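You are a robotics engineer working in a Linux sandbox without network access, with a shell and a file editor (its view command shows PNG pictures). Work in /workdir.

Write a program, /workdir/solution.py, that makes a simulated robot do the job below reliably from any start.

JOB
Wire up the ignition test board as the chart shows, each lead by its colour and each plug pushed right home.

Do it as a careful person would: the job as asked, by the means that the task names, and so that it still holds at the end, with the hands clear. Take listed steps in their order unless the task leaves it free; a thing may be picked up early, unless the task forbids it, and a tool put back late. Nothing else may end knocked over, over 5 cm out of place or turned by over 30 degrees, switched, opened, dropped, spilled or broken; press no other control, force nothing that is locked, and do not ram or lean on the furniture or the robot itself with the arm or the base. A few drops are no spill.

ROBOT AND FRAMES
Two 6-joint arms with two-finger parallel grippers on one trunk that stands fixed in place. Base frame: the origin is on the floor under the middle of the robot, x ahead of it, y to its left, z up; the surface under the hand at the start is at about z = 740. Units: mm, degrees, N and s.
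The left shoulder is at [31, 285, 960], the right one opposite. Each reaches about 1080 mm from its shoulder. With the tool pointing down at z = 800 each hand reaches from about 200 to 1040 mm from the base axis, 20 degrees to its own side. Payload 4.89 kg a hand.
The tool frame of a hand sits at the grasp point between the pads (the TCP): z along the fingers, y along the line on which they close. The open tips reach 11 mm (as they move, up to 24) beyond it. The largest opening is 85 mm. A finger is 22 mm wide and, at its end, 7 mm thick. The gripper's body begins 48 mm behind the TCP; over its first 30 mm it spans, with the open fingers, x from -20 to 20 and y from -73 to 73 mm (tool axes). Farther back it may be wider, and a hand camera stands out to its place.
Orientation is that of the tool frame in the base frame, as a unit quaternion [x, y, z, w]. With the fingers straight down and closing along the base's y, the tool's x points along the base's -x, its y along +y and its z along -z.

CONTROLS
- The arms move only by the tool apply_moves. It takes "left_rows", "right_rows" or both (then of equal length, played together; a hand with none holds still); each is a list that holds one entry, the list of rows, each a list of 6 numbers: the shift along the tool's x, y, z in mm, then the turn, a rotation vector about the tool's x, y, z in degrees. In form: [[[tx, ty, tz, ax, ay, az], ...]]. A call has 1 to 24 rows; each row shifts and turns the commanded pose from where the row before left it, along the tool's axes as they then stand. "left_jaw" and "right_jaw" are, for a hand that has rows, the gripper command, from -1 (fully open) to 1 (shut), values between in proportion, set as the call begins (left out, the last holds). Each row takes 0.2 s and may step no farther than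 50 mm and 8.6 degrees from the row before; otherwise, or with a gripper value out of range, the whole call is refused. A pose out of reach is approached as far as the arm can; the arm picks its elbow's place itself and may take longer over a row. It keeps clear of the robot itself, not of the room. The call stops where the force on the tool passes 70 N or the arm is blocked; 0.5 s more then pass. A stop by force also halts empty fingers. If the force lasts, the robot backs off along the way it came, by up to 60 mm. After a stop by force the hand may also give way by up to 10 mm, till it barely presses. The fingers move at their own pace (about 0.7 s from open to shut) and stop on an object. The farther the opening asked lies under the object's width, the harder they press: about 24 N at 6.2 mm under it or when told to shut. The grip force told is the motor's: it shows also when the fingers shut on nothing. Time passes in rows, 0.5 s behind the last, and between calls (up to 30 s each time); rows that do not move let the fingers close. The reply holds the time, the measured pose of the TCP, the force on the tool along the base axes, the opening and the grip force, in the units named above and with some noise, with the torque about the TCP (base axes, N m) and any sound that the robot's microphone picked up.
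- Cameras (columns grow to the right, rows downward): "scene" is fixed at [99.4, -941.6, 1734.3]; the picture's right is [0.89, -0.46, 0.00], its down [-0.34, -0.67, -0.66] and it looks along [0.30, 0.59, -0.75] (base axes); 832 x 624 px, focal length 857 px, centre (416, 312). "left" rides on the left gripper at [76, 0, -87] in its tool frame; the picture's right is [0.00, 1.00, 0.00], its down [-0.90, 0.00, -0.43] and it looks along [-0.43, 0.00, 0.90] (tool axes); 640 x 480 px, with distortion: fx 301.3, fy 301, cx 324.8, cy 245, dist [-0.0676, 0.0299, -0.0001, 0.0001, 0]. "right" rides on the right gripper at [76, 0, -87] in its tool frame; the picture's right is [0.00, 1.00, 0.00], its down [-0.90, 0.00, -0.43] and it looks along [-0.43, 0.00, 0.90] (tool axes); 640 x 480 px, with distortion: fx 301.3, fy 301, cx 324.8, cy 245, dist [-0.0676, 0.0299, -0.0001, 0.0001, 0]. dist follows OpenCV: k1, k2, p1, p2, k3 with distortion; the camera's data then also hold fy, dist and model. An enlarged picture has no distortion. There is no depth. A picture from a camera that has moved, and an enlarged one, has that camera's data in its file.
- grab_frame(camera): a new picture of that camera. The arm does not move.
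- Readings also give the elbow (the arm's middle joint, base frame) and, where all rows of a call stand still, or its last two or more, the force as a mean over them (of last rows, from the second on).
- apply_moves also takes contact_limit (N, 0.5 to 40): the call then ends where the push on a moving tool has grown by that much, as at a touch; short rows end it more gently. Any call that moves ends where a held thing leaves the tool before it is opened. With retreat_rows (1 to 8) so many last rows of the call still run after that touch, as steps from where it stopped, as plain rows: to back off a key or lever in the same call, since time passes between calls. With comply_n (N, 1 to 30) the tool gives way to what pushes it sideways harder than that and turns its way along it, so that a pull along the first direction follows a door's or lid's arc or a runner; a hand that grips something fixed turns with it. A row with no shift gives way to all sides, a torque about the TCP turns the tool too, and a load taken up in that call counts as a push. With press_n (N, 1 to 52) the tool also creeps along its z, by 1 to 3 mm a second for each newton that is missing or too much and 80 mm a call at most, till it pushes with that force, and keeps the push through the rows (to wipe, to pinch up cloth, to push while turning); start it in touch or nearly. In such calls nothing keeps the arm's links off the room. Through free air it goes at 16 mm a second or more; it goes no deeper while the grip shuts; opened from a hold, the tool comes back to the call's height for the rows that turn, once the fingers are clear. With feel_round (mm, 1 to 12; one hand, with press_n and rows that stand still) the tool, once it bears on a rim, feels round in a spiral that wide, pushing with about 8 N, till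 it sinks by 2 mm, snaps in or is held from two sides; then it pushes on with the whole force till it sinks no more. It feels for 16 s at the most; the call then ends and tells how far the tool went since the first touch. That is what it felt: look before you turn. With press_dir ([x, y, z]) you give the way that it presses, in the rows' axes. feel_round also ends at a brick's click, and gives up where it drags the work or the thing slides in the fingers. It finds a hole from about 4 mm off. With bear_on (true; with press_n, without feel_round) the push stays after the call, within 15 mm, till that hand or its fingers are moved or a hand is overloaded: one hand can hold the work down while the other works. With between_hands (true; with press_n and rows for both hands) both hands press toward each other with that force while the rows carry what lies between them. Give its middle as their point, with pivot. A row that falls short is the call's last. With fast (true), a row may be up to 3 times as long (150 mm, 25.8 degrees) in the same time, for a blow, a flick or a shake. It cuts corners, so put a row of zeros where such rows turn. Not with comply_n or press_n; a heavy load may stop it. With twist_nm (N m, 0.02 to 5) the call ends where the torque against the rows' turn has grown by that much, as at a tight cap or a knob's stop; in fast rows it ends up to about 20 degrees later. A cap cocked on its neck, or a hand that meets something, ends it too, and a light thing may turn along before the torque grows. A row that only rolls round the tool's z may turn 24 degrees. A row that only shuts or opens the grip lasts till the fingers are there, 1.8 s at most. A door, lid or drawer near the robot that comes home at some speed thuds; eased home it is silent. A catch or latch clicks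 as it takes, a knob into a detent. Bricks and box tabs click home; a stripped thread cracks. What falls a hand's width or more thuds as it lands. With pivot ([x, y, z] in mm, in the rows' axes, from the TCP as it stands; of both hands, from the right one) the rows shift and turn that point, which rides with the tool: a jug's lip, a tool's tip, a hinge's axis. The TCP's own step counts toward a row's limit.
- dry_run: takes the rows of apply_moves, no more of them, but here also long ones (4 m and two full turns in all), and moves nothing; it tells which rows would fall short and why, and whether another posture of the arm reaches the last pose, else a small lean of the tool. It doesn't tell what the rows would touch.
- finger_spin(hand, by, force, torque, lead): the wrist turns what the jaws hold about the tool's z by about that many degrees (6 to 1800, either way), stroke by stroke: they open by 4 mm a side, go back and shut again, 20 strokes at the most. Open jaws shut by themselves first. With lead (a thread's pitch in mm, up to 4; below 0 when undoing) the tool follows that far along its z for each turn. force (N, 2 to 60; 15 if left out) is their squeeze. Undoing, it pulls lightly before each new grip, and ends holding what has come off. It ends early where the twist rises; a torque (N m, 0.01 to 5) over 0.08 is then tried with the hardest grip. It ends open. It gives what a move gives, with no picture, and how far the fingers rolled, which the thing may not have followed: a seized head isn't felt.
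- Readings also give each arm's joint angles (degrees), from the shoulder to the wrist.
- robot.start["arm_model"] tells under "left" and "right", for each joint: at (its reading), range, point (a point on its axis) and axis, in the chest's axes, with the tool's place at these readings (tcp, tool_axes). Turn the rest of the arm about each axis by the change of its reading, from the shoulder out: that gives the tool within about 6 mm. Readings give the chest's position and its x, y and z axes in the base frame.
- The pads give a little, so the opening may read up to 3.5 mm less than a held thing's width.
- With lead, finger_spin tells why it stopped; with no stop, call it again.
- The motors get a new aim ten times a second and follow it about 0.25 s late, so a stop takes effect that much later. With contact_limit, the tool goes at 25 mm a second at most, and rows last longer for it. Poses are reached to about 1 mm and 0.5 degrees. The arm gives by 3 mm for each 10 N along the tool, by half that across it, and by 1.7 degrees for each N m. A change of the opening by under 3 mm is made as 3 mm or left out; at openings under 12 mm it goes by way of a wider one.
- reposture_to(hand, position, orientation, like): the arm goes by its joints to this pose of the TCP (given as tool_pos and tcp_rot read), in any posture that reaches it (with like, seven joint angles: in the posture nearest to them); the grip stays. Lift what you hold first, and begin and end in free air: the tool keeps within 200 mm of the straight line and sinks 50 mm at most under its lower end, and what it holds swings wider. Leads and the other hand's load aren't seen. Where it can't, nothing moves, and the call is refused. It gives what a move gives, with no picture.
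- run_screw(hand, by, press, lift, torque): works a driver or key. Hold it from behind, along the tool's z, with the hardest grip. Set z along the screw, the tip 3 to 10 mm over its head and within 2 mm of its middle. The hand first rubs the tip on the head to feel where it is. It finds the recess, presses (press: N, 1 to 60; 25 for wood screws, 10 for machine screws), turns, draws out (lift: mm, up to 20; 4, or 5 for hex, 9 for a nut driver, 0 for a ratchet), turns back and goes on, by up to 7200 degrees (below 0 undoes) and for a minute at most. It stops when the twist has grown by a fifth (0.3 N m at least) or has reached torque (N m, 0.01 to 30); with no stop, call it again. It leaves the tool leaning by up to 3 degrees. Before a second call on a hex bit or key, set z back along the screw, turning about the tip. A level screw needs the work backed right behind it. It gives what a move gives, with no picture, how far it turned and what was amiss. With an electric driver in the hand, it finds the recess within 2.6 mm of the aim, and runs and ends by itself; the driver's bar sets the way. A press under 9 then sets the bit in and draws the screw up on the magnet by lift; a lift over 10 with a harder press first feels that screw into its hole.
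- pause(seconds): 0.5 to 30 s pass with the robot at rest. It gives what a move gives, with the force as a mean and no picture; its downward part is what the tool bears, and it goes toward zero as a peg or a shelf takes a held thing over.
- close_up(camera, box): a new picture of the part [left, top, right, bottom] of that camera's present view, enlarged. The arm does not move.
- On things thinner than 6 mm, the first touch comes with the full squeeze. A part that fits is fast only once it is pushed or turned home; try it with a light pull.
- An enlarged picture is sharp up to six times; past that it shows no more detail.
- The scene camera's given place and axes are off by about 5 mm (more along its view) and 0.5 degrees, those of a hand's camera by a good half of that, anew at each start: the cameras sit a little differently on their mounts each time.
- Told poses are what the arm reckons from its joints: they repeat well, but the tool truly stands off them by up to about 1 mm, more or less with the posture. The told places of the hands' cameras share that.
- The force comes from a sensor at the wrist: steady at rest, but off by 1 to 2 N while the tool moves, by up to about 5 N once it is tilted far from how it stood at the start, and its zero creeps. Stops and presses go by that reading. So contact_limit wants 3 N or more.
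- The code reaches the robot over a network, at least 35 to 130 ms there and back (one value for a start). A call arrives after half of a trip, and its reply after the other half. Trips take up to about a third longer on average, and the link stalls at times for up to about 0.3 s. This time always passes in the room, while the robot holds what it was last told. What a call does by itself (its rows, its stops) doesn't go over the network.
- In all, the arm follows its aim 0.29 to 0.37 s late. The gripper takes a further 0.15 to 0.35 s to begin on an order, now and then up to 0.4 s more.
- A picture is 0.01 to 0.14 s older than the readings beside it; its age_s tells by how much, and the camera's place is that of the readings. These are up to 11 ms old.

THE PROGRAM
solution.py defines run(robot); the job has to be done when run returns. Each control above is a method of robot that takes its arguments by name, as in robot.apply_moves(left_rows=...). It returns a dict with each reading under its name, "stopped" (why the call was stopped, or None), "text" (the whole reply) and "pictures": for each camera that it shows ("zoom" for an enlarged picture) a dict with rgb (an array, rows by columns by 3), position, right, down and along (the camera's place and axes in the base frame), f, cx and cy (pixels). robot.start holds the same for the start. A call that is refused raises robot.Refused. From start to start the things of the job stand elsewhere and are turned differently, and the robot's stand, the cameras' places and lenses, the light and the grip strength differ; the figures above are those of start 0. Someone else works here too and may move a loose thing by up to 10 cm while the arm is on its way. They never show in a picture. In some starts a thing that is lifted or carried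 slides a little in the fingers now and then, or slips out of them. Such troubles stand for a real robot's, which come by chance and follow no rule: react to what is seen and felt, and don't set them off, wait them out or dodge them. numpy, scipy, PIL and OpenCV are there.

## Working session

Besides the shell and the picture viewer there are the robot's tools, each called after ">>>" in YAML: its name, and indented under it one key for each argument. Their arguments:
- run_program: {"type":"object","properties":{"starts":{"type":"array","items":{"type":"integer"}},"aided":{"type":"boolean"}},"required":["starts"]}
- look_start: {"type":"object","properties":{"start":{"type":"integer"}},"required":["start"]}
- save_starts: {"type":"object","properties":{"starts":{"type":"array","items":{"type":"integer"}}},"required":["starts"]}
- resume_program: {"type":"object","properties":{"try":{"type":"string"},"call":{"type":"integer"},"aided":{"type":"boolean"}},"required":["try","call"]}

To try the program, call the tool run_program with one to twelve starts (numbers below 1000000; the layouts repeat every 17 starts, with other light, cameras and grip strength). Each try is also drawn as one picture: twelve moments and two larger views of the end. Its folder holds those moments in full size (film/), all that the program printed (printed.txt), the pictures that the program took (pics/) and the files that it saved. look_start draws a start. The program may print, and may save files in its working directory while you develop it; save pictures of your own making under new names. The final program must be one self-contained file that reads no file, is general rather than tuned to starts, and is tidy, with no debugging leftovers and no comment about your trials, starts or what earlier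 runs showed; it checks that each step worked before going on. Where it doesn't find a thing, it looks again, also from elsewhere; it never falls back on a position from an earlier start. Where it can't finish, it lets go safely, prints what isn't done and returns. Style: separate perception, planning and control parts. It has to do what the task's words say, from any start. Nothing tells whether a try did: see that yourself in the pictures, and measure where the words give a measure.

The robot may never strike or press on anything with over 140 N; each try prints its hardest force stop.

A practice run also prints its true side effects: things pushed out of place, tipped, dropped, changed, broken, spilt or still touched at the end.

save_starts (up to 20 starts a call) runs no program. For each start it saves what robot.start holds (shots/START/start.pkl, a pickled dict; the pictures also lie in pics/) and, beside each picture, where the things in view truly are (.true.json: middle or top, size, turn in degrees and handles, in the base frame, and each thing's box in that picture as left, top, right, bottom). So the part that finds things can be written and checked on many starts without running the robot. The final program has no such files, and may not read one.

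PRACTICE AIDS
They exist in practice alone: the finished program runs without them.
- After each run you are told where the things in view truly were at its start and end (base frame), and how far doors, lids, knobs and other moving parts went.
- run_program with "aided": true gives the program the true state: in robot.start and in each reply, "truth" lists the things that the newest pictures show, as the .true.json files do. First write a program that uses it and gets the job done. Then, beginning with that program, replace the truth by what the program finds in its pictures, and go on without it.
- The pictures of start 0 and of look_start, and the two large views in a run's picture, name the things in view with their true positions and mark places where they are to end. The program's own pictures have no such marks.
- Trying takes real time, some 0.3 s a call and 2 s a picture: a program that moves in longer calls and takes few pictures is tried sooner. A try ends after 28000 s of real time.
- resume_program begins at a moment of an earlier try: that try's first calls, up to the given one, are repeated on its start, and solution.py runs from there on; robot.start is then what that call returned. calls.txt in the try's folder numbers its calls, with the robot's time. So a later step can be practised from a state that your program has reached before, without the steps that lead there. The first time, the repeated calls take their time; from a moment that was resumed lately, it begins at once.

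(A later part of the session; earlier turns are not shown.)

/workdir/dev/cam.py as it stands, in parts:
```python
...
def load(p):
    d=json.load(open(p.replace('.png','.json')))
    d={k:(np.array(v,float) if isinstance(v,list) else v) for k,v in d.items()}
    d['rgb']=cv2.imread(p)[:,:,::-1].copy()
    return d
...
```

```bash
cd /workdir && cat > /tmp/a.py <<'E'
import pickle,sys,glob,numpy as np
np.set_printoptions(precision=1,suppress=True,linewidth=200)
for run in sorted(glob.glob('runs/01[12]*')):
    try: rec=pickle.load(open(run+'/rec.pkl','rb'))
    except: continue
    for i,(n,k,q) in enumerate(rec):
        if n=='apply_moves' and q.get('stopped') and ('70' in q['stopped'] or 'force' in q['stopped']):
            h='left' if 'left_rows' in k else 'right'
            print(run,i,q['stopped'][:200],{a:b for a,b in k.items() if 'rows' not in a},np.array(k[h+'_rows'][0])[:2],q[h+'_tool_pos'],q[h+'_ft_force'],q[h+'_opening'], 'prev',rec[i-1][2].get(h+'_tool_pos'))
E
python /tmp/a.py; grep -h "hardest" -r runs/01*/printed.txt | head; ls runs/012_start1; sed -n 1,30p runs/012_start1/log.txt | cut -c1-200
```

```text
runs/011_start1 76 stopped in row 8 (right hand): the force on the tool changed by as much as was asked; the commanded pose now lies on the row's line, as far along as the tool got {'contact_limit': 4} [[-1.  -0.   1.1 -0.   0.  -0. ]
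 [-1.  -0.   1.1  0.  -0.  -0. ]] [363.7, -61.2, 764.9] [0.8, -2.2, 1.5] 26.2 prev [363.2, -61.3, 773.6]
runs/011_start1 111 stopped in row 9 (left hand): the force on the tool changed by as much as was asked; the commanded pose now lies on the row's line, as far along as the tool got {'contact_limit': 4} [[ 0. -0.  2.  0.  0.  0.]
 [-0.  0.  2.  0.  0.  0.]] [321.1, 20.6, 763.9] [-0.1, 0.2, 1.1] 25.9 prev [320.9, 20.6, 777.4]
runs/011_start1 128 stopped in row 8 (left hand): the force on the tool changed by as much as was asked; the commanded pose now lies on the row's line, as far along as the tool got {'contact_limit': 4} [[-1. -0.  1.  0. -0. -0.]
 [-1. -0.  1.  0. -0.  0.]] [349.0, 242.1, 764.7] [0.5, 0.2, -0.1] 25.5 prev [348.8, 241.9, 772.4]
runs/011_start1 167 stopped in row 8 (right hand): the force on the tool changed by as much as was asked; the commanded pose now lies on the row's line, as far along as the tool got {'contact_limit': 4} [[-1.  0.  1.  0. -0. -0.]
 [-1.  0.  1. -0. -0. -0.]] [320.3, -2.5, 765.0] [0.7, 0.2, 2.9] 25.9 prev [320.1, -2.4, 773.5]
runs/011_start1 201 stopped in row 9 (right hand): the force on the tool changed by as much as was asked; the commanded pose now lies on the row's line, as far along as the tool got {'contact_limit': 4} [[-0. -0.  2. -0.  0.  0.]
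 [-0. -0.  2. -0.  0.  0.]] [391.6, -20.6, 763.7] [0.5, 1.5, 0.2] 25.9 prev [391.0, -20.5, 777.8]
runs/011_start1 218 stopped in row 8 (right hand): the force on the tool changed by as much as was asked; the commanded pose now lies on the row's line, as far along as the tool got {'contact_limit': 4} [[-1. -0.  1.  0.  0. -0.]
 [-1. -0.  1.  0.  0. -0.]] [396.2, -275.8, 764.6] [1.4, 4.0, 1.3] 25.5 prev [396.0, -275.7, 772.3]
runs/011_start1 254 stopped in row 8 (right hand): the force on the tool changed by as much as was asked; the commanded pose now lies on the row's line, as far along as the tool got {'contact_limit': 4} [[-1.   0.   1.1  0.   0.   0. ]
 [-1.   0.   1.1  0.   0.   0. ]] [342.5, 25.9, 765.0] [0.6, -0.2, 3.0] 25.9 prev [341.9, 25.6, 773.8]
runs/011_start1 287 stopped in row 9 (left hand): the force on the tool changed by as much as was asked; the commanded pose now lies on the row's line, as far along as the tool got {'contact_limit': 4} [[-0.  0.  2. -0.  0. -0.]
 [-0.  0.  2. -0.  0. -0.]] [360.0, 167.5, 764.1] [0.2, -0.3, 0.8] 16.1 prev [360.0, 167.4, 777.9]
runs/011_start1 303 stopped in row 9 (left hand): the force on the tool changed by as much as was asked; the commanded pose now lies on the row's line, as far along as the tool got {'contact_limit': 4} [[ 0.  0.  2.  0. -0. -0.]
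 [ 0.  0.  2.  0.  0. -0.]] [366.3, 81.4, 764.0] [0.2, 0.4, 1.7] 19.9 prev [366.3, 81.9, 777.7]
runs/011_start1 306 stopped in row 16 (left hand): the force on the tool changed by as much as was asked; the commanded pose now lies on the row's line, as far along as the tool got {'contact_limit': 8} [[-0.1  0.3 -9.7  0.  -0.  -0. ]
 [-0.1  0.3 -9.7  0.  -0.  -0. ]] [276.2, 21.7, 776.3] [0.1, 0.0, 1.7] 12.2 prev [366.3, 81.5, 764.2]
runs/011_start1 337 stopped in row 3 (right hand): the force on the tool changed by as much as was asked; the commanded pose now lies on the row's line, as far along as the tool got {'contact_limit': 4} [[-1.  0.  1. -0.  0. -0.]
 [-1.  0.  1.  0.  0. -0.]] [347.2, 255.3, 776.5] [-0.2, -1.5, 2.7] 25.9 prev [347.4, 255.6, 776.3]
runs/011_start1 355 stopped in row 3 (right hand): the force on the tool changed by as much as was asked; the commanded pose now lies on the row's line, as far along as the tool got {'contact_limit': 4} [[-1.  0.  1. -0.  0.  0.]
 [-1.  0.  1. -0.  0.  0.]] [346.8, 256.0, 776.2] [0.1, -1.5, 2.2] 25.9 prev [347.1, 255.7, 775.7]
runs/011_start1 373 stopped in row 3 (right hand): the force on the tool changed by as much as was asked; the commanded pose now lies on the row's line, as far along as the tool got {'contact_limit': 4} [[-1.  0.  1. -0. -0. -0.]
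 [-1.  0.  1. -0. -0.  0.]] [345.6, 254.5, 776.2] [0.5, -0.5, 2.7] 25.9 prev [345.6, 254.6, 776.1]
runs/011_start1 385 stopped in row 9 (left hand): the force on the tool changed by as much as was asked; the commanded pose now lies on the row's line, as far along as the tool got {'contact_limit': 4} [[0. 0. 2. 0. 0. 0.]
 [0. 0. 2. 0. 0. 0.]] [278.8, 25.0, 767.2] [-0.3, 0.4, 2.0] 15.7 prev [278.5, 25.7, 780.5]
runs/011_start1 419 stopped in row 8 (left hand): the force on the tool changed by as much as was asked; the commanded pose now lies on the row's line, as far along as the tool got {'contact_limit': 4} [[-1.  0.  1. -0.  0.  0.]
 [-1.  0.  1. -0.  0.  0.]] [319.4, 125.6, 764.8] [-0.8, 0.1, 0.2] 25.5 prev [319.3, 125.3, 773.2]
runs/011_start1 436 stopped in row 4 (left hand): the force on the tool changed by as much as was asked; the commanded pose now lies on the row's line, as far along as the tool got {'contact_limit': 4} [[-1.  0.  1.  0.  0. -0.]
 [-1.  0.  1.  0.  0. -0.]] [253.0, -132.5, 774.7] [-0.4, -0.3, 1.0] 26.2 prev [252.1, -132.4, 775.4]
runs/011_start1 450 stopped in row 4 (left hand): the force on the tool changed by as much as was asked; the commanded pose now lies on the row's line, as far along as the tool got {'contact_limit': 4} [[-1. -0.  1. -0. -0. -0.]
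 [-1. -0.  1. -0. -0. -0.]] [253.3, -132.6, 774.2] [0.0, -0.2, 1.4] 26.2 prev [252.6, -132.6, 774.8]
runs/011_start1 464 stopped in row 9 (right hand): the force on the tool changed by as much as was asked; the commanded pose now lies on the row's line, as far along as the tool got {'contact_limit': 4} [[-0. -0.  2. -0.  0.  0.]
 [-0. -0.  2. -0.  0.  0.]] [289.5, -65.4, 764.3] [0.8, 2.0, 0.6] 15.7 prev [288.8, -65.6, 777.4]
runs/011_start1 484 stopped in row 8 (left hand): the force on the tool changed by as much as was asked; the commanded pose now lies on the row's line, as far along as the tool got {'contact_limit': 4} [[-1.  0.  1. -0.  0. -0.]
 [-1.  0.  1. -0.  0. -0.]] [269.1, -178.9, 764.5] [-0.7, 0.1, 0.7] 26.2 prev [269.0, -179.0, 772.5]
runs/011_start1 533 stopped in row 9 (left hand): the force on the tool changed by as much as was asked; the commanded pose now lies on the row's line, as far along as the tool got {'contact_limit': 4} [[ 0. -0.  2.  0.  0.  0.]
 [ 0. -0.  2.  0.  0.  0.]] [357.1, 87.7, 764.1] [0.3, 0.1, 0.9] 16.1 prev [357.2, 87.7, 777.7]
runs/011_start1 581 stopped in row 3 (left hand): the force on the tool changed by as much as was asked; the commanded pose now lies on the row's line, as far along as the tool got {'contact_limit': 4} [[-1.  0.  1.  0.  0. -0.]
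 [-1.  0.  1.  0.  0.  0.]] [326.5, 53.6, 776.4] [-0.4, -0.2, 1.7] 25.5 prev [326.7, 53.2, 776.2]
runs/011_start1 596 stopped in row 3 (left hand): the force on the tool changed by as much as was asked; the commanded pose now lies on the row's line, as far along as the tool got {'contact_limit': 4} [[-1.  0.  1. -0.  0.  0.]
 [-1.  0.  1. -0.  0.  0.]] [325.8, 54.0, 776.0] [-1.2, -0.7, 3.5] 25.5 prev [325.8, 54.1, 775.8]
runs/011_start1 611 stopped in row 3 (left hand): the force on the tool changed by as much as was asked; the commanded pose now lies on the row's line, as far along as the tool got {'contact_limit': 4} [[-1.  0.  1. -0. -0.  0.]
 [-1.  0.  1.  0. -0.  0.]] [327.1, 52.9, 775.6] [-0.8, -0.4, 1.8] 25.5 prev [327.1, 53.0, 775.4]
runs/011_start1 626 stopped in row 3 (left hand): the force on the tool changed by as much as was asked; the commanded pose now lies on the row's line, as far along as the tool got {'contact_limit': 4} [[-1.  0.  1. -0.  0.  0.]
 [-1.  0.  1.  0.  0.  0.]] [326.7, 54.4, 775.9] [-1.6, -0.2, 3.4] 25.5 prev [326.8, 54.6, 775.7]
runs/011_start1 641 stopped in row 2 (left hand): the force on the tool changed by as much as was asked; the commanded pose now lies on the row's line, as far along as the tool got {'contact_limit': 4} [[-0.9 -0.   1.1  0.  -0.  -0. ]
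 [-0.9 -0.   1.1  0.  -0.  -0. ]] [326.0, 54.3, 776.7] [-0.7, -0.6, 2.5] 25.5 prev [325.9, 54.3, 776.5]
runs/011_start1 734 stopped in row 3 (left hand): the force on the tool changed by as much as was asked; the commanded pose now lies on the row's line, as far along as the tool got {'contact_limit': 4} [[-0.8 -0.   1.2 -0.  -0.   0. ]
 [-0.8 -0.   1.2 -0.  -0.  -0. ]] [340.9, 183.3, 777.3] [0.2, 0.1, 1.3] 26.2 prev [340.6, 183.3, 777.2]
runs/011_start1 748 stopped in row 3 (left hand): the force on the tool changed by as much as was asked; the commanded pose now lies on the row's line, as far along as the tool got {'contact_limit': 4} [[-0.9  0.   1.1  0.  -0.   0. ]
 [-0.9  0.   1.1  0.  -0.   0. ]] [342.0, 182.5, 777.1] [-0.3, 0.1, 0.9] 26.2 prev [341.8, 182.3, 776.9]
runs/011_start1 762 stopped in row 3 (left hand): the force on the tool changed by as much as was asked; the commanded pose now lies on the row's line, as far along as the tool got {'contact_limit': 4} [[-0.9 -0.   1.1  0.  -0.   0. ]
 [-0.9 -0.   1.1  0.  -0.   0. ]] [341.6, 183.2, 777.3] [-0.2, -0.2, 1.2] 26.2 prev [341.4, 183.1, 777.2]
runs/011_start1 776 stopped in row 3 (left hand): the force on the tool changed by as much as was asked; the commanded pose now lies on the row's line, as far along as the tool got {'contact_limit': 4} [[-0.9 -0.   1.1 -0.  -0.   0. ]
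 [-0.9 -0.   1.1 -0.  -0.   0. ]] [340.6, 182.7, 777.2] [0.1, 0.0, 1.2] 26.2 prev [340.2, 182.9, 777.0]
runs/011_start1 790 stopped in row 3 (left hand): the force on the tool changed by as much as was asked; the commanded pose now lies on the row's line, as far along as the tool got {'contact_limit': 4} [[-0.9  0.   1.1  0.   0.  -0. ]
 [-0.9  0.   1.1  0.   0.  -0. ]] [340.9, 182.7, 777.2] [0.3, -0.3, 1.5] 26.2 prev [340.6, 182.6, 777.1]
runs/011_start1 817 stopped in row 3 (left hand): the force on the tool changed by as much as was asked; the commanded pose now lies on the row's line, as far along as the tool got {'contact_limit': 4} [[-0.9 -0.   1.1  0.   0.   0. ]
 [-0.9 -0.   1.1  0.   0.  -0. ]] [341.0, 182.8, 777.4] [-0.4, 0.2, 1.6] 26.2 prev [340.6, 183.0, 777.3]
runs/011_start10 45 stopped in row 8 (left hand): the force on the tool changed by as much as was asked; the commanded pose now lies on the row's line, as far along as the tool got {'contact_limit': 4} [[-1.  0.  1. -0. -0.  0.]
 [-1.  0.  1. -0. -0.  0.]] [341.4, -63.3, 764.9] [0.9, 0.7, 0.8] 26.2 prev [341.5, -63.3, 772.6]
runs/011_start10 90 stopped in row 9 (left hand): the force on the tool changed by as much as was asked; the commanded pose now lies on the row's line, as far along as the tool got {'contact_limit': 4} [[-0.  0.  2.  0.  0. -0.]
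 [-0.  0.  2.  0.  0. -0.]] [400.0, 236.7, 769.7] [0.0, -0.4, 2.9] 16.1 prev [400.2, 236.7, 782.4]
runs/011_start10 144 stopped in row 8 (right hand): the force on the tool changed by as much as was asked; the commanded pose now lies on the row's line, as far along as the tool got {'contact_limit': 4} [[-1. -0.  1. -0. -0.  0.]
 [-1. -0.  1.  0. -0. -0.]] [241.0, -33.9, 764.5] [-1.1, 1.7, 1.5] 25.9 prev [241.1, -33.9, 772.9]
runs/011_start10 181 stopped in row 8 (right hand): the force on the tool changed by as much as was asked; the commanded pose now lies on the row's line, as far along as the tool got {'contact_limit': 4} [[-0.9 -0.   1.1 -0.   0.  -0. ]
 [-0.9 -0.   1.1 -0.   0.  -0. ]] [389.2, -305.2, 764.8] [-0.8, 0.1, 0.5] 25.9 prev [389.4, -305.5, 774.2]
runs/011_start10 215 stopped in row 8 (right hand): the force on the tool changed by as much as was asked; the commanded pose now lies on the row's line, as far along as the tool got {'contact_limit': 4} [[-1.  0.  1. -0. -0.  0.]
 [-1.  0.  1. -0. -0.  0.]] [354.6, -183.5, 764.8] [-0.4, 1.2, 1.6] 25.9 prev [353.8, -182.7, 773.1]
runs/011_start10 257 stopped in row 8 (right hand): the force on the tool changed by as much as was asked; the commanded pose now lies on the row's line, as far along as the tool got {'contact_limit': 4} [[-1.  0.  1.  0. -0.  0.]
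 [-1.  0.  1.  0. -0.  0.]] [386.2, -478.5, 764.3] [-1.0, 0.7, 0.5] 25.9 prev [386.4, -478.3, 772.3]
runs/011_start10 343 stopped in row 8 (left hand): the force on the tool changed by as much as was asked; the commanded pose now lies on the row's line, as far along as the tool got {'contact_limit': 4} [[-1. -0.  1.  0. -0. -0.]
 [-1. -0.  1.  0. -0. -0.]] [371.8, 149.9, 764.7] [0.8, 1.1, 1.0] 25.9 prev [371.1, 150.0, 772.3]
runs/011_start10 417 stopped in row 8 (left hand): the force on the tool changed by as much as was asked; the commanded pose now lies on the row's line, as far along as the tool got {'contact_limit': 4} [[-1. -0.  1. -0. -0.  0.]
 [-1. -0.  1. -0. -0.  0.]] [332.2, 166.6, 764.9] [-0.1, -0.6, 0.8] 25.5 prev [332.0, 167.0, 773.3]
runs/011_start10 452 stopped in row 9 (left hand): the force on the tool changed by as much as was asked; the commanded pose now lies on the row's line, as far along as the tool got {'contact_limit': 4} [[-0. -0.  2.  0.  0. -0.]
 [-0. -0.  2.  0.  0. -0.]] [408.6, 292.5, 764.4] [-0.1, -0.3, 1.2] 16.1 prev [409.1, 292.2, 777.5]
runs/011_start10 469 stopped in row 8 (left hand): the force on the tool changed by as much as was asked; the commanded pose now lies on the row's line, as far along as the tool got {'contact_limit': 4} [[-1.   0.   1.1  0.  -0.  -0. ]
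 [-1.   0.   1.1  0.  -0.  -0. ]] [404.0, 26.6, 764.8] [1.0, 0.7, 1.3] 26.2 prev [404.0, 26.5, 773.9]
runs/011_start12 39 stopped in row 8 (right hand): the force on the tool changed by as much as was asked; the commanded pose now lies on the row's line, as far along as the tool got {'contact_limit': 4} [[-1. -0.  1. -0.  0. -0.]
 [-1. -0.  1.  0.  0. -0.]] [486.3, -85.9, 765.2] [0.9, 0.7, -1.5] 25.5 prev [486.2, -85.7, 773.8]
runs/011_start12 76 stopped in row 8 (right hand): the force on the tool changed by as much as was asked; the commanded pose now lies on the row's line, as far along as the tool got {'contact_limit': 4} [[-1.  0.  1.  0. -0. -0.]
 [-1.  0.  1.  0. -0. -0.]] [486.0, -266.7, 764.5] [0.1, 1.5, 2.5] 26.1 prev [485.8, -266.8, 772.9]
runs/011_start12 112 stopped in row 8 (right hand): the force on the tool changed by as much as was asked; the commanded pose now lies on the row's line, as far along as the tool got {'contact_limit': 4} [[-1.  0.  1. -0. -0.  0.]
 [-1.  0.  1. -0. -0.  0.]] [366.0, -42.6, 765.1] [0.1, 0.6, -1.8] 26.1 prev [366.0, -42.3, 773.1]
runs/011_start12 150 stopped in row 8 (right hand): the force on the tool changed by as much as was asked; the commanded pose now lies on the row's line, as far along as the tool got {'contact_limit': 4} [[-1.  0.  1. -0.  0. -0.]
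 [-1.  0.  1. -0.  0. -0.]] [410.8, -320.7, 764.7] [0.4, 2.0, 1.3] 26.1 prev [410.3, -320.7, 773.5]
runs/011_start12 192 stopped in row 8 (left hand): the force on the tool changed by as much as was asked; the commanded pose now lies on the row's line, as far along as the tool got {'contact_limit': 4} [[-1. -0.  1.  0. -0. -0.]
< truncated lines 92-162 >
....7] [-0.3, -1.0, -1.7] 26.0 prev [358.0, -345.9, 773.8]
runs/011_start4 184 stopped in row 9 (right hand): the force on the tool changed by as much as was asked; the commanded pose now lies on the row's line, as far along as the tool got {'contact_limit': 4} [[-0. -0.  2.  0.  0. -0.]
 [-0. -0.  2. -0. -0. -0.]] [372.9, -358.2, 764.6] [0.2, 0.3, 1.1] 16.0 prev [372.9, -358.4, 778.1]
runs/011_start4 203 stopped in row 8 (left hand): the force on the tool changed by as much as was asked; the commanded pose now lies on the row's line, as far along as the tool got {'contact_limit': 4} [[-1. -0.  1.  0.  0. -0.]
 [-1. -0.  1.  0.  0. -0.]] [335.1, -304.6, 764.9] [-0.9, 1.0, -0.2] 25.6 prev [334.9, -304.3, 773.4]
runs/011_start4 280 stopped in row 8 (left hand): the force on the tool changed by as much as was asked; the commanded pose now lies on the row's line, as far along as the tool got {'contact_limit': 4} [[-1. -0.  1.  0.  0.  0.]
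 [-1. -0.  1.  0.  0.  0.]] [369.8, 239.9, 764.6] [0.8, 2.2, 2.4] 26.0 prev [369.9, 239.9, 772.4]
runs/011_start4 319 stopped in row 8 (left hand): the force on the tool changed by as much as was asked; the commanded pose now lies on the row's line, as far along as the tool got {'contact_limit': 4} [[-1. -0.  1.  0. -0. -0.]
 [-1. -0.  1.  0.  0. -0.]] [371.0, -51.6, 765.2] [-0.6, 0.0, -0.6] 26.0 prev [370.4, -51.7, 773.7]
runs/011_start4 356 stopped in row 8 (left hand): the force on the tool changed by as much as was asked; the commanded pose now lies on the row's line, as far along as the tool got {'contact_limit': 4} [[-1.  0.  1.  0. -0. -0.]
 [-1.  0.  1.  0. -0. -0.]] [334.1, 179.3, 764.9] [1.1, 2.0, 2.3] 26.0 prev [334.3, 179.5, 773.1]
runs/011_start4 428 stopped in row 8 (left hand): the force on the tool changed by as much as was asked; the commanded pose now lies on the row's line, as far along as the tool got {'contact_limit': 4} [[-1.  0.  1.  0. -0.  0.]
 [-1.  0.  1.  0. -0. -0.]] [229.9, 315.3, 764.6] [0.8, 2.2, 2.2] 26.0 prev [229.7, 315.5, 773.2]
runs/011_start6 75 stopped in row 8 (right hand): the force on the tool changed by as much as was asked; the commanded pose now lies on the row's line, as far along as the tool got {'contact_limit': 4} [[-0.9  0.   1.1  0.   0.  -0. ]
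 [-0.9  0.   1.1  0.   0.  -0. ]] [352.2, -90.7, 765.2] [1.2, 0.0, 0.5] 25.7 prev [352.2, -90.8, 773.5]
runs/011_start6 107 stopped in row 9 (left hand): the force on the tool changed by as much as was asked; the commanded pose now lies on the row's line, as far along as the tool got {'contact_limit': 4} [[-0. -0.  2.  0.  0.  0.]
 [-0. -0.  2.  0.  0.  0.]] [372.7, 107.9, 764.1] [0.0, 0.3, -0.2] 24.8 prev [372.4, 108.2, 777.6]
runs/011_start6 125 stopped in row 9 (right hand): the force on the tool changed by as much as was asked; the commanded pose now lies on the row's line, as far along as the tool got {'contact_limit': 4} [[-0. -0.  2.  0.  0.  0.]
 [-0. -0.  2.  0.  0.  0.]] [371.3, -125.8, 763.7] [0.3, 0.1, 0.3] 25.9 prev [371.6, -126.1, 778.0]
runs/011_start6 150 stopped in row 9 (right hand): the force on the tool changed by as much as was asked; the commanded pose now lies on the row's line, as far along as the tool got {'contact_limit': 4} [[ 0. -0.  2.  0.  0. -0.]
 [ 0. -0.  2.  0.  0. -0.]] [299.7, -125.3, 764.0] [-0.8, -0.4, 0.8] 25.7 prev [299.7, -125.4, 778.5]
runs/011_start6 164 stopped in row 9 (right hand): the force on the tool changed by as much as was asked; the commanded pose now lies on the row's line, as far along as the tool got {'contact_limit': 4} [[-0.  0.  2.  0.  0.  0.]
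 [-0.  0.  2.  0.  0.  0.]] [300.1, -96.1, 763.7] [0.4, -0.3, 0.8] 25.7 prev [300.4, -95.8, 777.5]
runs/011_start6 181 stopped in row 8 (right hand): the force on the tool changed by as much as was asked; the commanded pose now lies on the row's line, as far along as the tool got {'contact_limit': 4} [[-1. -0.  1.  0.  0.  0.]
 [-1. -0.  1. -0. -0.  0.]] [400.7, -345.9, 764.8] [1.6, 0.2, 0.1] 25.7 prev [400.8, -345.7, 772.5]
runs/011_start6 224 stopped in row 8 (right hand): the force on the tool changed by as much as was asked; the commanded pose now lies on the row's line, as far along as the tool got {'contact_limit': 4} [[-1. -0.  1.  0.  0.  0.]
 [-1. -0.  1. -0.  0.  0.]] [310.1, -90.4, 764.8] [1.5, -0.2, 0.3] 25.7 prev [309.9, -90.5, 772.9]
runs/011_start6 350 stopped in row 8 (right hand): the force on the tool changed by as much as was asked; the commanded pose now lies on the row's line, as far along as the tool got {'contact_limit': 4} [[-1.  -0.   1.1  0.   0.   0. ]
 [-1.  -0.   1.1  0.   0.  -0. ]] [331.1, 253.3, 764.8] [1.9, -0.2, 0.6] 25.7 prev [330.9, 253.1, 774.4]
runs/011_start6 458 stopped in row 8 (left hand): the force on the tool changed by as much as was asked; the commanded pose now lies on the row's line, as far along as the tool got {'contact_limit': 4} [[-1. -0.  1.  0. -0.  0.]
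 [-1. -0.  1.  0. -0. -0.]] [371.3, 173.9, 764.6] [1.7, 0.2, 2.9] 25.7 prev [371.6, 174.1, 772.7]
runs/011_start7 49 stopped in row 8 (right hand): the force on the tool changed by as much as was asked; the commanded pose now lies on the row's line, as far along as the tool got {'contact_limit': 4} [[-1. -0.  1.  0. -0. -0.]
 [-1. -0.  1.  0. -0. -0.]] [297.1, 265.0, 765.1] [1.4, -4.5, 0.7] 25.9 prev [297.2, 264.8, 772.7]
runs/011_start7 91 stopped in row 8 (left hand): the force on the tool changed by as much as was asked; the commanded pose now lies on the row's line, as far along as the tool got {'contact_limit': 4} [[-1. -0.  1. -0. -0.  0.]
 [-1. -0.  1. -0. -0.  0.]] [334.0, 29.2, 764.5] [0.5, 0.4, 1.1] 26.4 prev [333.5, 29.0, 772.3]
runs/011_start7 127 stopped in row 8 (right hand): the force on the tool changed by as much as was asked; the commanded pose now lies on the row's line, as far along as the tool got {'contact_limit': 4} [[-1. -0.  1.  0. -0. -0.]
 [-1. -0.  1.  0. -0. -0.]] [274.7, -313.4, 765.0] [-2.1, 3.4, 3.2] 25.9 prev [274.8, -313.6, 773.0]
runs/011_start7 162 stopped in row 9 (right hand): the force on the tool changed by as much as was asked; the commanded pose now lies on the row's line, as far along as the tool got {'contact_limit': 4} [[-0. -0.  2.  0.  0. -0.]
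 [-0. -0.  2.  0.  0. -0.]] [375.4, -53.4, 764.8] [-0.1, -0.2, 1.5] 15.7 prev [375.4, -53.0, 778.1]
runs/011_start7 179 stopped in row 8 (right hand): the force on the tool changed by as much as was asked; the commanded pose now lies on the row's line, as far along as the tool got {'contact_limit': 4} [[-1.  -0.   1.1  0.   0.   0. ]
 [-1.  -0.   1.1 -0.   0.   0. ]] [328.1, -91.3, 765.4] [-1.9, 1.3, 3.4] 25.9 prev [328.0, -91.4, 773.4]
runs/011_start7 263 stopped in row 9 (left hand): the force on the tool changed by as much as was asked; the commanded pose now lies on the row's line, as far along as the tool got {'contact_limit': 4} [[-0.  0.  2.  0.  0.  0.]
 [-0.  0.  2.  0.  0.  0.]] [367.2, 331.4, 763.8] [0.4, 0.2, 0.4] 25.6 prev [367.6, 331.6, 778.3]
runs/011_start7 352 stopped in row 9 (right hand): the force on the tool changed by as much as was asked; the commanded pose now lies on the row's line, as far along as the tool got {'contact_limit': 4} [[-0.  0.  2.  0.  0.  0.]
 [ 0.  0.  2.  0.  0.  0.]] [403.2, -33.6, 764.7] [-0.3, 0.3, 1.2] 15.7 prev [403.1, -33.6, 778.1]
runs/011_start7 369 stopped in row 7 (right hand): the force on the tool changed by as much as was asked; the commanded pose now lies on the row's line, as far along as the tool got {'contact_limit': 4} [[-1.  0.  1. -0. -0.  0.]
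 [-1.  0.  1. -0. -0.  0.]] [390.2, -196.1, 765.1] [-1.6, 2.1, 2.2] 26.4 prev [389.9, -196.1, 772.2]
runs/011_start7 409 stopped in row 8 (right hand): the force on the tool changed by as much as was asked; the commanded pose now lies on the row's line, as far along as the tool got {'contact_limit': 4} [[-1.   0.   1.1 -0.   0.   0. ]
 [-1.   0.   1.1 -0.   0.   0. ]] [360.7, 78.7, 765.4] [-1.1, -0.8, 2.6] 25.9 prev [359.9, 78.5, 774.5]
runs/011_start7 450 stopped in row 8 (right hand): the force on the tool changed by as much as was asked; the commanded pose now lies on the row's line, as far along as the tool got {'contact_limit': 4} [[-1. -0.  1.  0.  0. -0.]
 [-1. -0.  1.  0. -0. -0.]] [344.9, 416.2, 765.4] [1.1, -4.2, 1.1] 25.6 prev [345.0, 416.4, 773.6]
runs/011_start7 501 stopped in row 8 (right hand): the force on the tool changed by as much as was asked; the commanded pose now lies on the row's line, as far along as the tool got {'contact_limit': 4} [[-1. -0.  1.  0.  0.  0.]
 [-1. -0.  1. -0. -0. -0.]] [315.0, 94.5, 765.2] [-2.1, 0.3, 2.6] 25.9 prev [314.9, 94.4, 772.8]
runs/012_start1 13 stopped in row 9 (left hand): the force on the tool changed by as much as was asked; the commanded pose now lies on the row's line, as far along as the tool got {'contact_limit': 4} [[ 0.  0.  2.  0. -0.  0.]
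 [ 0.  0.  2.  0. -0.  0.]] [349.2, 284.8, 764.3] [0.3, -0.5, 0.3] 19.6 prev [349.2, 285.0, 777.3]
runs/012_start1 34 stopped in row 8 (right hand): the force on the tool changed by as much as was asked; the commanded pose now lies on the row's line, as far along as the tool got {'contact_limit': 4} [[-0.  0.  2.  0.  0. -0.]
 [-0.  0.  2.  0.  0. -0.]] [274.9, -8.1, 767.3] [0.0, 2.5, 0.9] 12.9 prev [274.5, -8.3, 777.6]
runs/012_start1 37 stopped in row 13 (right hand): the force on the tool changed by as much as was asked; the commanded pose now lies on the row's line, as far along as the tool got {'contact_limit': 8} [[ 0.7 -0.  -8.6 -0.   0.  -0.1]
 [ 0.7 -0.  -8.6 -0.   0.  -0.1]] [320.5, -70.3, 768.0] [0.1, 2.4, 1.4] 3.8 prev [273.6, -7.5, 768.3]
runs/012_start1 74 stopped in row 8 (left hand): the force on the tool changed by as much as was asked; the commanded pose now lies on the row's line, as far along as the tool got {'contact_limit': 4} [[-1. -0.  1.  0. -0. -0.]
 [-1. -0.  1.  0. -0. -0.]] [324.8, -29.6, 764.5] [-0.2, 0.1, 0.6] 25.5 prev [324.6, -29.5, 772.8]
runs/012_start1 120 stopped in row 9 (left hand): the force on the tool changed by as much as was asked; the commanded pose now lies on the row's line, as far along as the tool got {'contact_limit': 4} [[-0.  0.  2.  0.  0. -0.]
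 [-0.  0.  2.  0.  0. -0.]] [322.0, 276.7, 764.2] [0.3, 0.0, 0.5] 18.9 prev [322.2, 276.6, 777.4]
runs/012_start1 137 stopped in row 9 (left hand): the force on the tool passed its limit at 70 N (the readings are from after the stop); the commanded pose is now the measured one {'contact_limit': 4} [[-0.  0.  2.  0.  0. -0.]
 [-0.  0.  2.  0.  0. -0.]] [288.0, 224.1, 764.3] [0.1, -0.5, 0.6] 18.9 prev [287.5, 224.7, 777.9]
runs/012_start1 156 stopped in row 9 (left hand): the force on the tool changed by as much as was asked; the commanded pose now lies on the row's line, as far along as the tool got {'contact_limit': 4} [[ 0. -0.  2.  0.  0. -0.]
 [ 0. -0.  2.  0.  0. -0.]] [298.1, 191.8, 764.3] [0.1, -0.3, 0.8] 18.5 prev [298.3, 191.8, 778.2]
runs/012_start1 174 stopped in row 8 (left hand): the force on the tool changed by as much as was asked; the commanded pose now lies on the row's line, as far along as the tool got {'contact_limit': 4} [[-1.  0.  1. -0.  0. -0.]
 [-1.  0.  1. -0.  0. -0.]] [314.8, 163.3, 765.0] [-0.4, -0.3, 0.5] 25.5 prev [314.9, 163.6, 772.7]
runs/012_start1 250 stopped in row 8 (left hand): the force on the tool changed by as much as was asked; the commanded pose now lies on the row's line, as far along as the tool got {'contact_limit': 4} [[-1.  0.  1.  0. -0.  0.]
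 [-1.  0.  1.  0. -0.  0.]] [357.3, 26.5, 764.6] [-0.6, 0.0, 0.8] 25.9 prev [357.4, 26.5, 772.6]
calls.txt
film
film.png
log.txt
pics
printed.txt
rec.pkl
solution.py
[6 t711 p3]   ends yellow [ 327.4 -228.7    7.7] yaw-115 tilt-5 s0.57 w31 | yellow [  40.3 -120.1    6.6] yaw57 tilt0 s0.44 w31 COV
[6 t711 p3]   ends black [ 322.8 -213.3    7.1] yaw-115 tilt-0 s0.48 w31 | black [  28.6 -135.1    7.1] yaw88 tilt1 s0.51 w31 COV
[6 t711 p3] SHIFT black [  15.6 -134.7  -19.8] open 19 to [ -22.6 -131.   -17.8] yaw88>77 cost0.65
[8 t718 p4]   track black [348.6 271.3 746.5] yaw90 tilt1 s0.72 d [ 2.3 -0.4 -0. ]  err[1.6 0.3 0.4] truetilt0
[18 t739 p4]   stepped {'black': 1} 3
[24 t747 p7]   ends yellow [ 287.6 -225.3    6.5] yaw-103 tilt-0 s0.56 w31 | yellow [   7.  -124.3    6.8] yaw30 tilt1 s0.48 w31 COV
[24 t747 p7]   ends black [ 284.5 -204.4    6.6] yaw-94 tilt0 s0.57 w29 | black [ -12.2 -134.6    6.7] yaw68 tilt1 s0.52 w24 COV
[25 t747 p8]   track black [277.2  15.4 746. ] yaw-95 tilt0 s0.80 d [ 0.4 -0.4 -0. ]  err[ 0.7  0.4 -0. ] truetilt0
[26 t747 p9]   track black [347.4 312.6 746.2] yaw70 tilt1 s0.71 d [ 0.7  0.1 -0. ]  err[0.4 1.2 0.1] truetilt0
[26 t747 p9] SHIFT black [ 310.4 -206.3  -19.8] open 13 to [ 370.5 -159.7  -17.8] yaw86>86 cost0.63
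[29 t757 p10]   track black [275.5  17.5 746. ] yaw-95 tilt0 s0.64 d [-1.2  1.7 -0. ]  err[-1.   2.5 -0. ] truetilt0
[39 t776 p10]   stepped {'black': 2} 6
[45 t783 p13]   ends yellow [  44.8 -128.1    7. ] yaw57 tilt2 s0.45 w31 COV | yellow [ 321.8 -237.8    6.5] yaw-134 tilt-0 s0.41 w31
[45 t783 p13]   old  black [  35.3 -145.4    6.8] yaw96 tilt1 s0.54 w31
[46 t783 p14]   track black [336.4 265.3 746.3] yaw98 tilt1 s0.75 d [ 0.5  0.4 -0. ]  err[0.6 1.2 0.2] truetilt0
[52 t792 p17]   ends yellow [  45.  -127.9    6.6] yaw58 tilt0 s0.48 w31 COV | yellow [ 321.8 -237.8    6.5] yaw-134 tilt-0 s0.41 w31
[52 t792 p17]   old  black [  35.1 -145.2    6.6] yaw96 tilt0 s0.55 w31
[53 t792 p18]   track black [336.8 264.7 746. ] yaw98 tilt0 s0.72 d [ 0.7 -0.5 -0. ]  err[1.  0.6 0. ] truetilt0
[55 t798 p19]   nogo left [297.2 334.1 973.3] 0 10 at [378.1 408.8 962.3]
[59 t802 p21]   ends yellow [  45.1 -128.1    6.6] yaw57 tilt0 s0.45 w31 COV | yellow [ 320.6 -237.7    6.6] yaw-134 tilt-0 s0.44 w31
[59 t802 p21]   old  black [  34.9 -145.2    6.6] yaw96 tilt0 s0.52 w31
[60 t802 p22]   track black [336.3 265.8 746. ] yaw97 tilt0 s0.77 d [ 0.1  0.4 -0. ]  err[ 0.5  1.7 -0. ] truetilt0
[66 t814 p25]   ends yellow [  45.4 -128.3    6.6] yaw57 tilt0 s0.45 w31 COV | yellow [ 322.1 -237.9    6.5] yaw-134 tilt0 s0.44 w31
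[66 t814 p25]   ends black [  35.  -145.3    6.6] yaw96 tilt0 s0.50 w31 COV | black [ 344.9 -159.4    6.6] yaw-93 tilt0 s0.46 w30
[67 t814 p26]   track black [322.  -44.8 746. ] yaw-94 tilt0 s0.83 d [ 0.3 -0.2  0. ]  err[0.6 0.2 0. ] truetilt0
[67 t814 p26] TRANSFER black [ 344.9 -159.4    6.6] yaw-93 tilt0 s0.46 CDI KEY c0.48 left 45 0
[70 t828 p27]   track black [323.5 -45.6 746. ] yaw-94 tilt0 s0.76 d [ 1.8 -1.   0. ]  err[ 2.1 -0.6  0. ] truetilt0
[72 t830 p28]   track black [323.5 -45.6 746. ] yaw-94 tilt0 s0.78 d [-0. -0.  0.]  err[ 2.1 -0.6  0. ] truetilt0
[75 t834 p29]   track black [323.6 -45.8 746. ] yaw-94 tilt0 s0.73 d [ 0.1 -0.2 -0. ]  err[ 2.2 -0.8  0. ] truetilt0
[77 t836 p29]   pick (array([-3.1, -0. , 24.8]), 45) open 11.9 grip 32.9 z 765.8
```

```bash
cd /workdir && sed -n '79,86p;114,135p' runs/012_start1/log.txt | cut -c1-170; cat dev/t_ph.py | head -40
```

```text
[199 t1049 p63]   standing black None  err[8.2 5.1 0.5] truetilt2
[201 t1055 p63] TRANSFER -> False
[201 t1055 p63]   stepped {'black': 4} 30
[207 t1063 p66]   old  yellow [ 282.1 -136.4    6.6] yaw-142 tilt-0 s0.45 w31
[207 t1063 p66]   old  black [ 136.9 -180.4    6.7] yaw-175 tilt1 s0.56 w41 COV
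[213 t1070 p69]   old  yellow [ 282.  -135.8    6.5] yaw-142 tilt0 s0.47 w31
[213 t1070 p69]   ends black [245.6  -2.2  49.8] yaw169 tilt-7 s0.51 w17
[219 t1080 p72]   ends yellow [ 281.7 -135.9    6.5] yaw-142 tilt0 s0.46 w31 | yellow [233.1   9.   50.7] yaw154 tilt-1 s0.55 w17
[284 t1185 p95]   standing yellow -0.5  err[ 0.3  0.1 -0.5] truetilt88
[285 t1190 p95] TRANSFER -> True
[285 t1190 p95]   stepped {'black': 5, 'yellow': 0} 51
[291 t1197 p98]   ends yellow [243.9  -0.9  50.9] yaw154 tilt-2 s0.56 w22
[291 t1197 p98]   old  black [245.8  -1.5  49.2] yaw171 tilt-2 s0.46 w21
[291 t1197 p98]   stepped {'black': 5, 'yellow': 1} 53
[297 t1205 p101]   ends yellow [243.4  -1.2  51.3] yaw157 tilt-1 s0.56 w18
[297 t1205 p101]   ends black [255.7 -10.6  50.6] yaw175 tilt-2 s0.48 w15 COV
[297 t1205 p101]   stepped {'black': 5, 'yellow': 2} 55
[303 t1213 p104]   ends yellow [244.   -0.7  50.3] yaw157 tilt-3 s0.55 w18
[303 t1213 p104]   ends black [256.1 -10.6  49.8] yaw174 tilt-3 s0.47 w15 COV
[303 t1213 p104]   stepped {'black': 5, 'yellow': 3} 56
[309 t1221 p107]   ends yellow [243.7  -1.   50.7] yaw157 tilt-2 s0.55 w17
[309 t1221 p107]   ends black [256.  -10.2  50.4] yaw174 tilt-2 s0.48 w16 COV
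[309 t1221 p107]   stepped {'black': 5, 'yellow': 4} 58
[315 t1228 p110]   ends yellow [243.9  -0.7  50.5] yaw156 tilt-1 s0.57 w17 COV
[315 t1228 p110]   ends black [256.1 -10.7  50.2] yaw174 tilt-3 s0.46 w18 COV
[315 t1228 p110]   stepped {'black': 5, 'yellow': 5} 59
[321 t1236 p113]   old  yellow [243.9  -0.7  50.5] yaw156 tilt-1 s0.57 w17 COV
[321 t1236 p113]   old  black
[327 t1244 p116]   ends yellow [243.7  -1.   50.8] yaw156 tilt-0 s0.59 w8
[327 t1244 p116]   old  black
from t_map import *
import resource
D=pickle.load(open('survey2.pkl','rb'))
def get(d):
    Mo={h:Mount(*d['M'][h]) for h in HANDS}
    V=[]
    for f in d['files']:
        h='left' if 'left' in f else 'right'; v=View(load(f),h,Mo[h])
        # fingers at opening 26 from the camera's pose
        ax=np.array([[0,1,0],[-0.9,0,-0.43],[-0.43,0,0.9]],float); ax=Rotation.from_matrix(ax.T).as_matrix()
        tool=v.told_axes@ax.T; tcp=v.told_position-tool@CAMERA_PLACE; B=finger_balls(26)
        v.hide(np.column_stack([B[:,:3]@tool.T+tcp,B[:,3]+2])); V.append(v)
    room=Room(np.array([m.points[0] for m in M.values()])); room.board=Board(*d['b']); room.plugged=d['plugged']
    return V,room
def contrasts(view,p,width=1.2):
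    along, across, rim, out_along, out_across, kind, weight = OUTLINE.T
    centres,axes=p.centre[None],p.axis[None]
    likeness = view.likeness(p.colour, 0.6 * width, centres[0])
    sight = unit(centres - view.position); side = unit(np.cross(axes, sight))
    away, onward = np.cross(side, axes), np.cross(sight, side)
    bulge = -np.sign((sight * axes).sum(1))[:, None] * out_along * np.sqrt(np.maximum(rim ** 2 - across ** 2, 0))
    edge = (centres[:, None] + along[:, None] * axes[:, None] + across[:, None] * side[:, None] + bulge[..., None] * away[:, None])
    outward = width * (out_along[:, None] * onward[:, None] + out_across[:, None] * side[:, None])
    c = (view.sample(likeness, edge - outward) - view.sample(likeness, edge + outward))[0,np.arange(len(kind)), kind.astype(int)]
    mid=view.sample(likeness,p.centre+np.outer([-8,-4,0,4,8],p.axis))[:,0]
    return c.reshape(2,-1),mid
if __name__=='__main__':
    out=[]
    for i in range(int(sys.argv[1]),len(D),2):
        d=D[i]; V,room=get(d)
        for c in WIRING:
            if not room.empty_sockets(c): continue
            for rank,p in enumerate(find_plugs(V,c,room)):
                e=min([np.linalg.norm(t['centre']-p.point(6)) for t in d['truth'] if t['name']==c+' plug']+[999])
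                out.append(dict(i=i,c=c,rank=rank,e=e,centre=p.centre,axis=p.axis,loc=room.board.local(p.centre),s=p.score,con=[contrasts(v,p) for v in V]))
    pickle.dump(out,open(f'ph{sys.argv[1]}.pkl','wb')); print(resource.getrusage(0).ru_maxrss/1e3,time.process_time())
```

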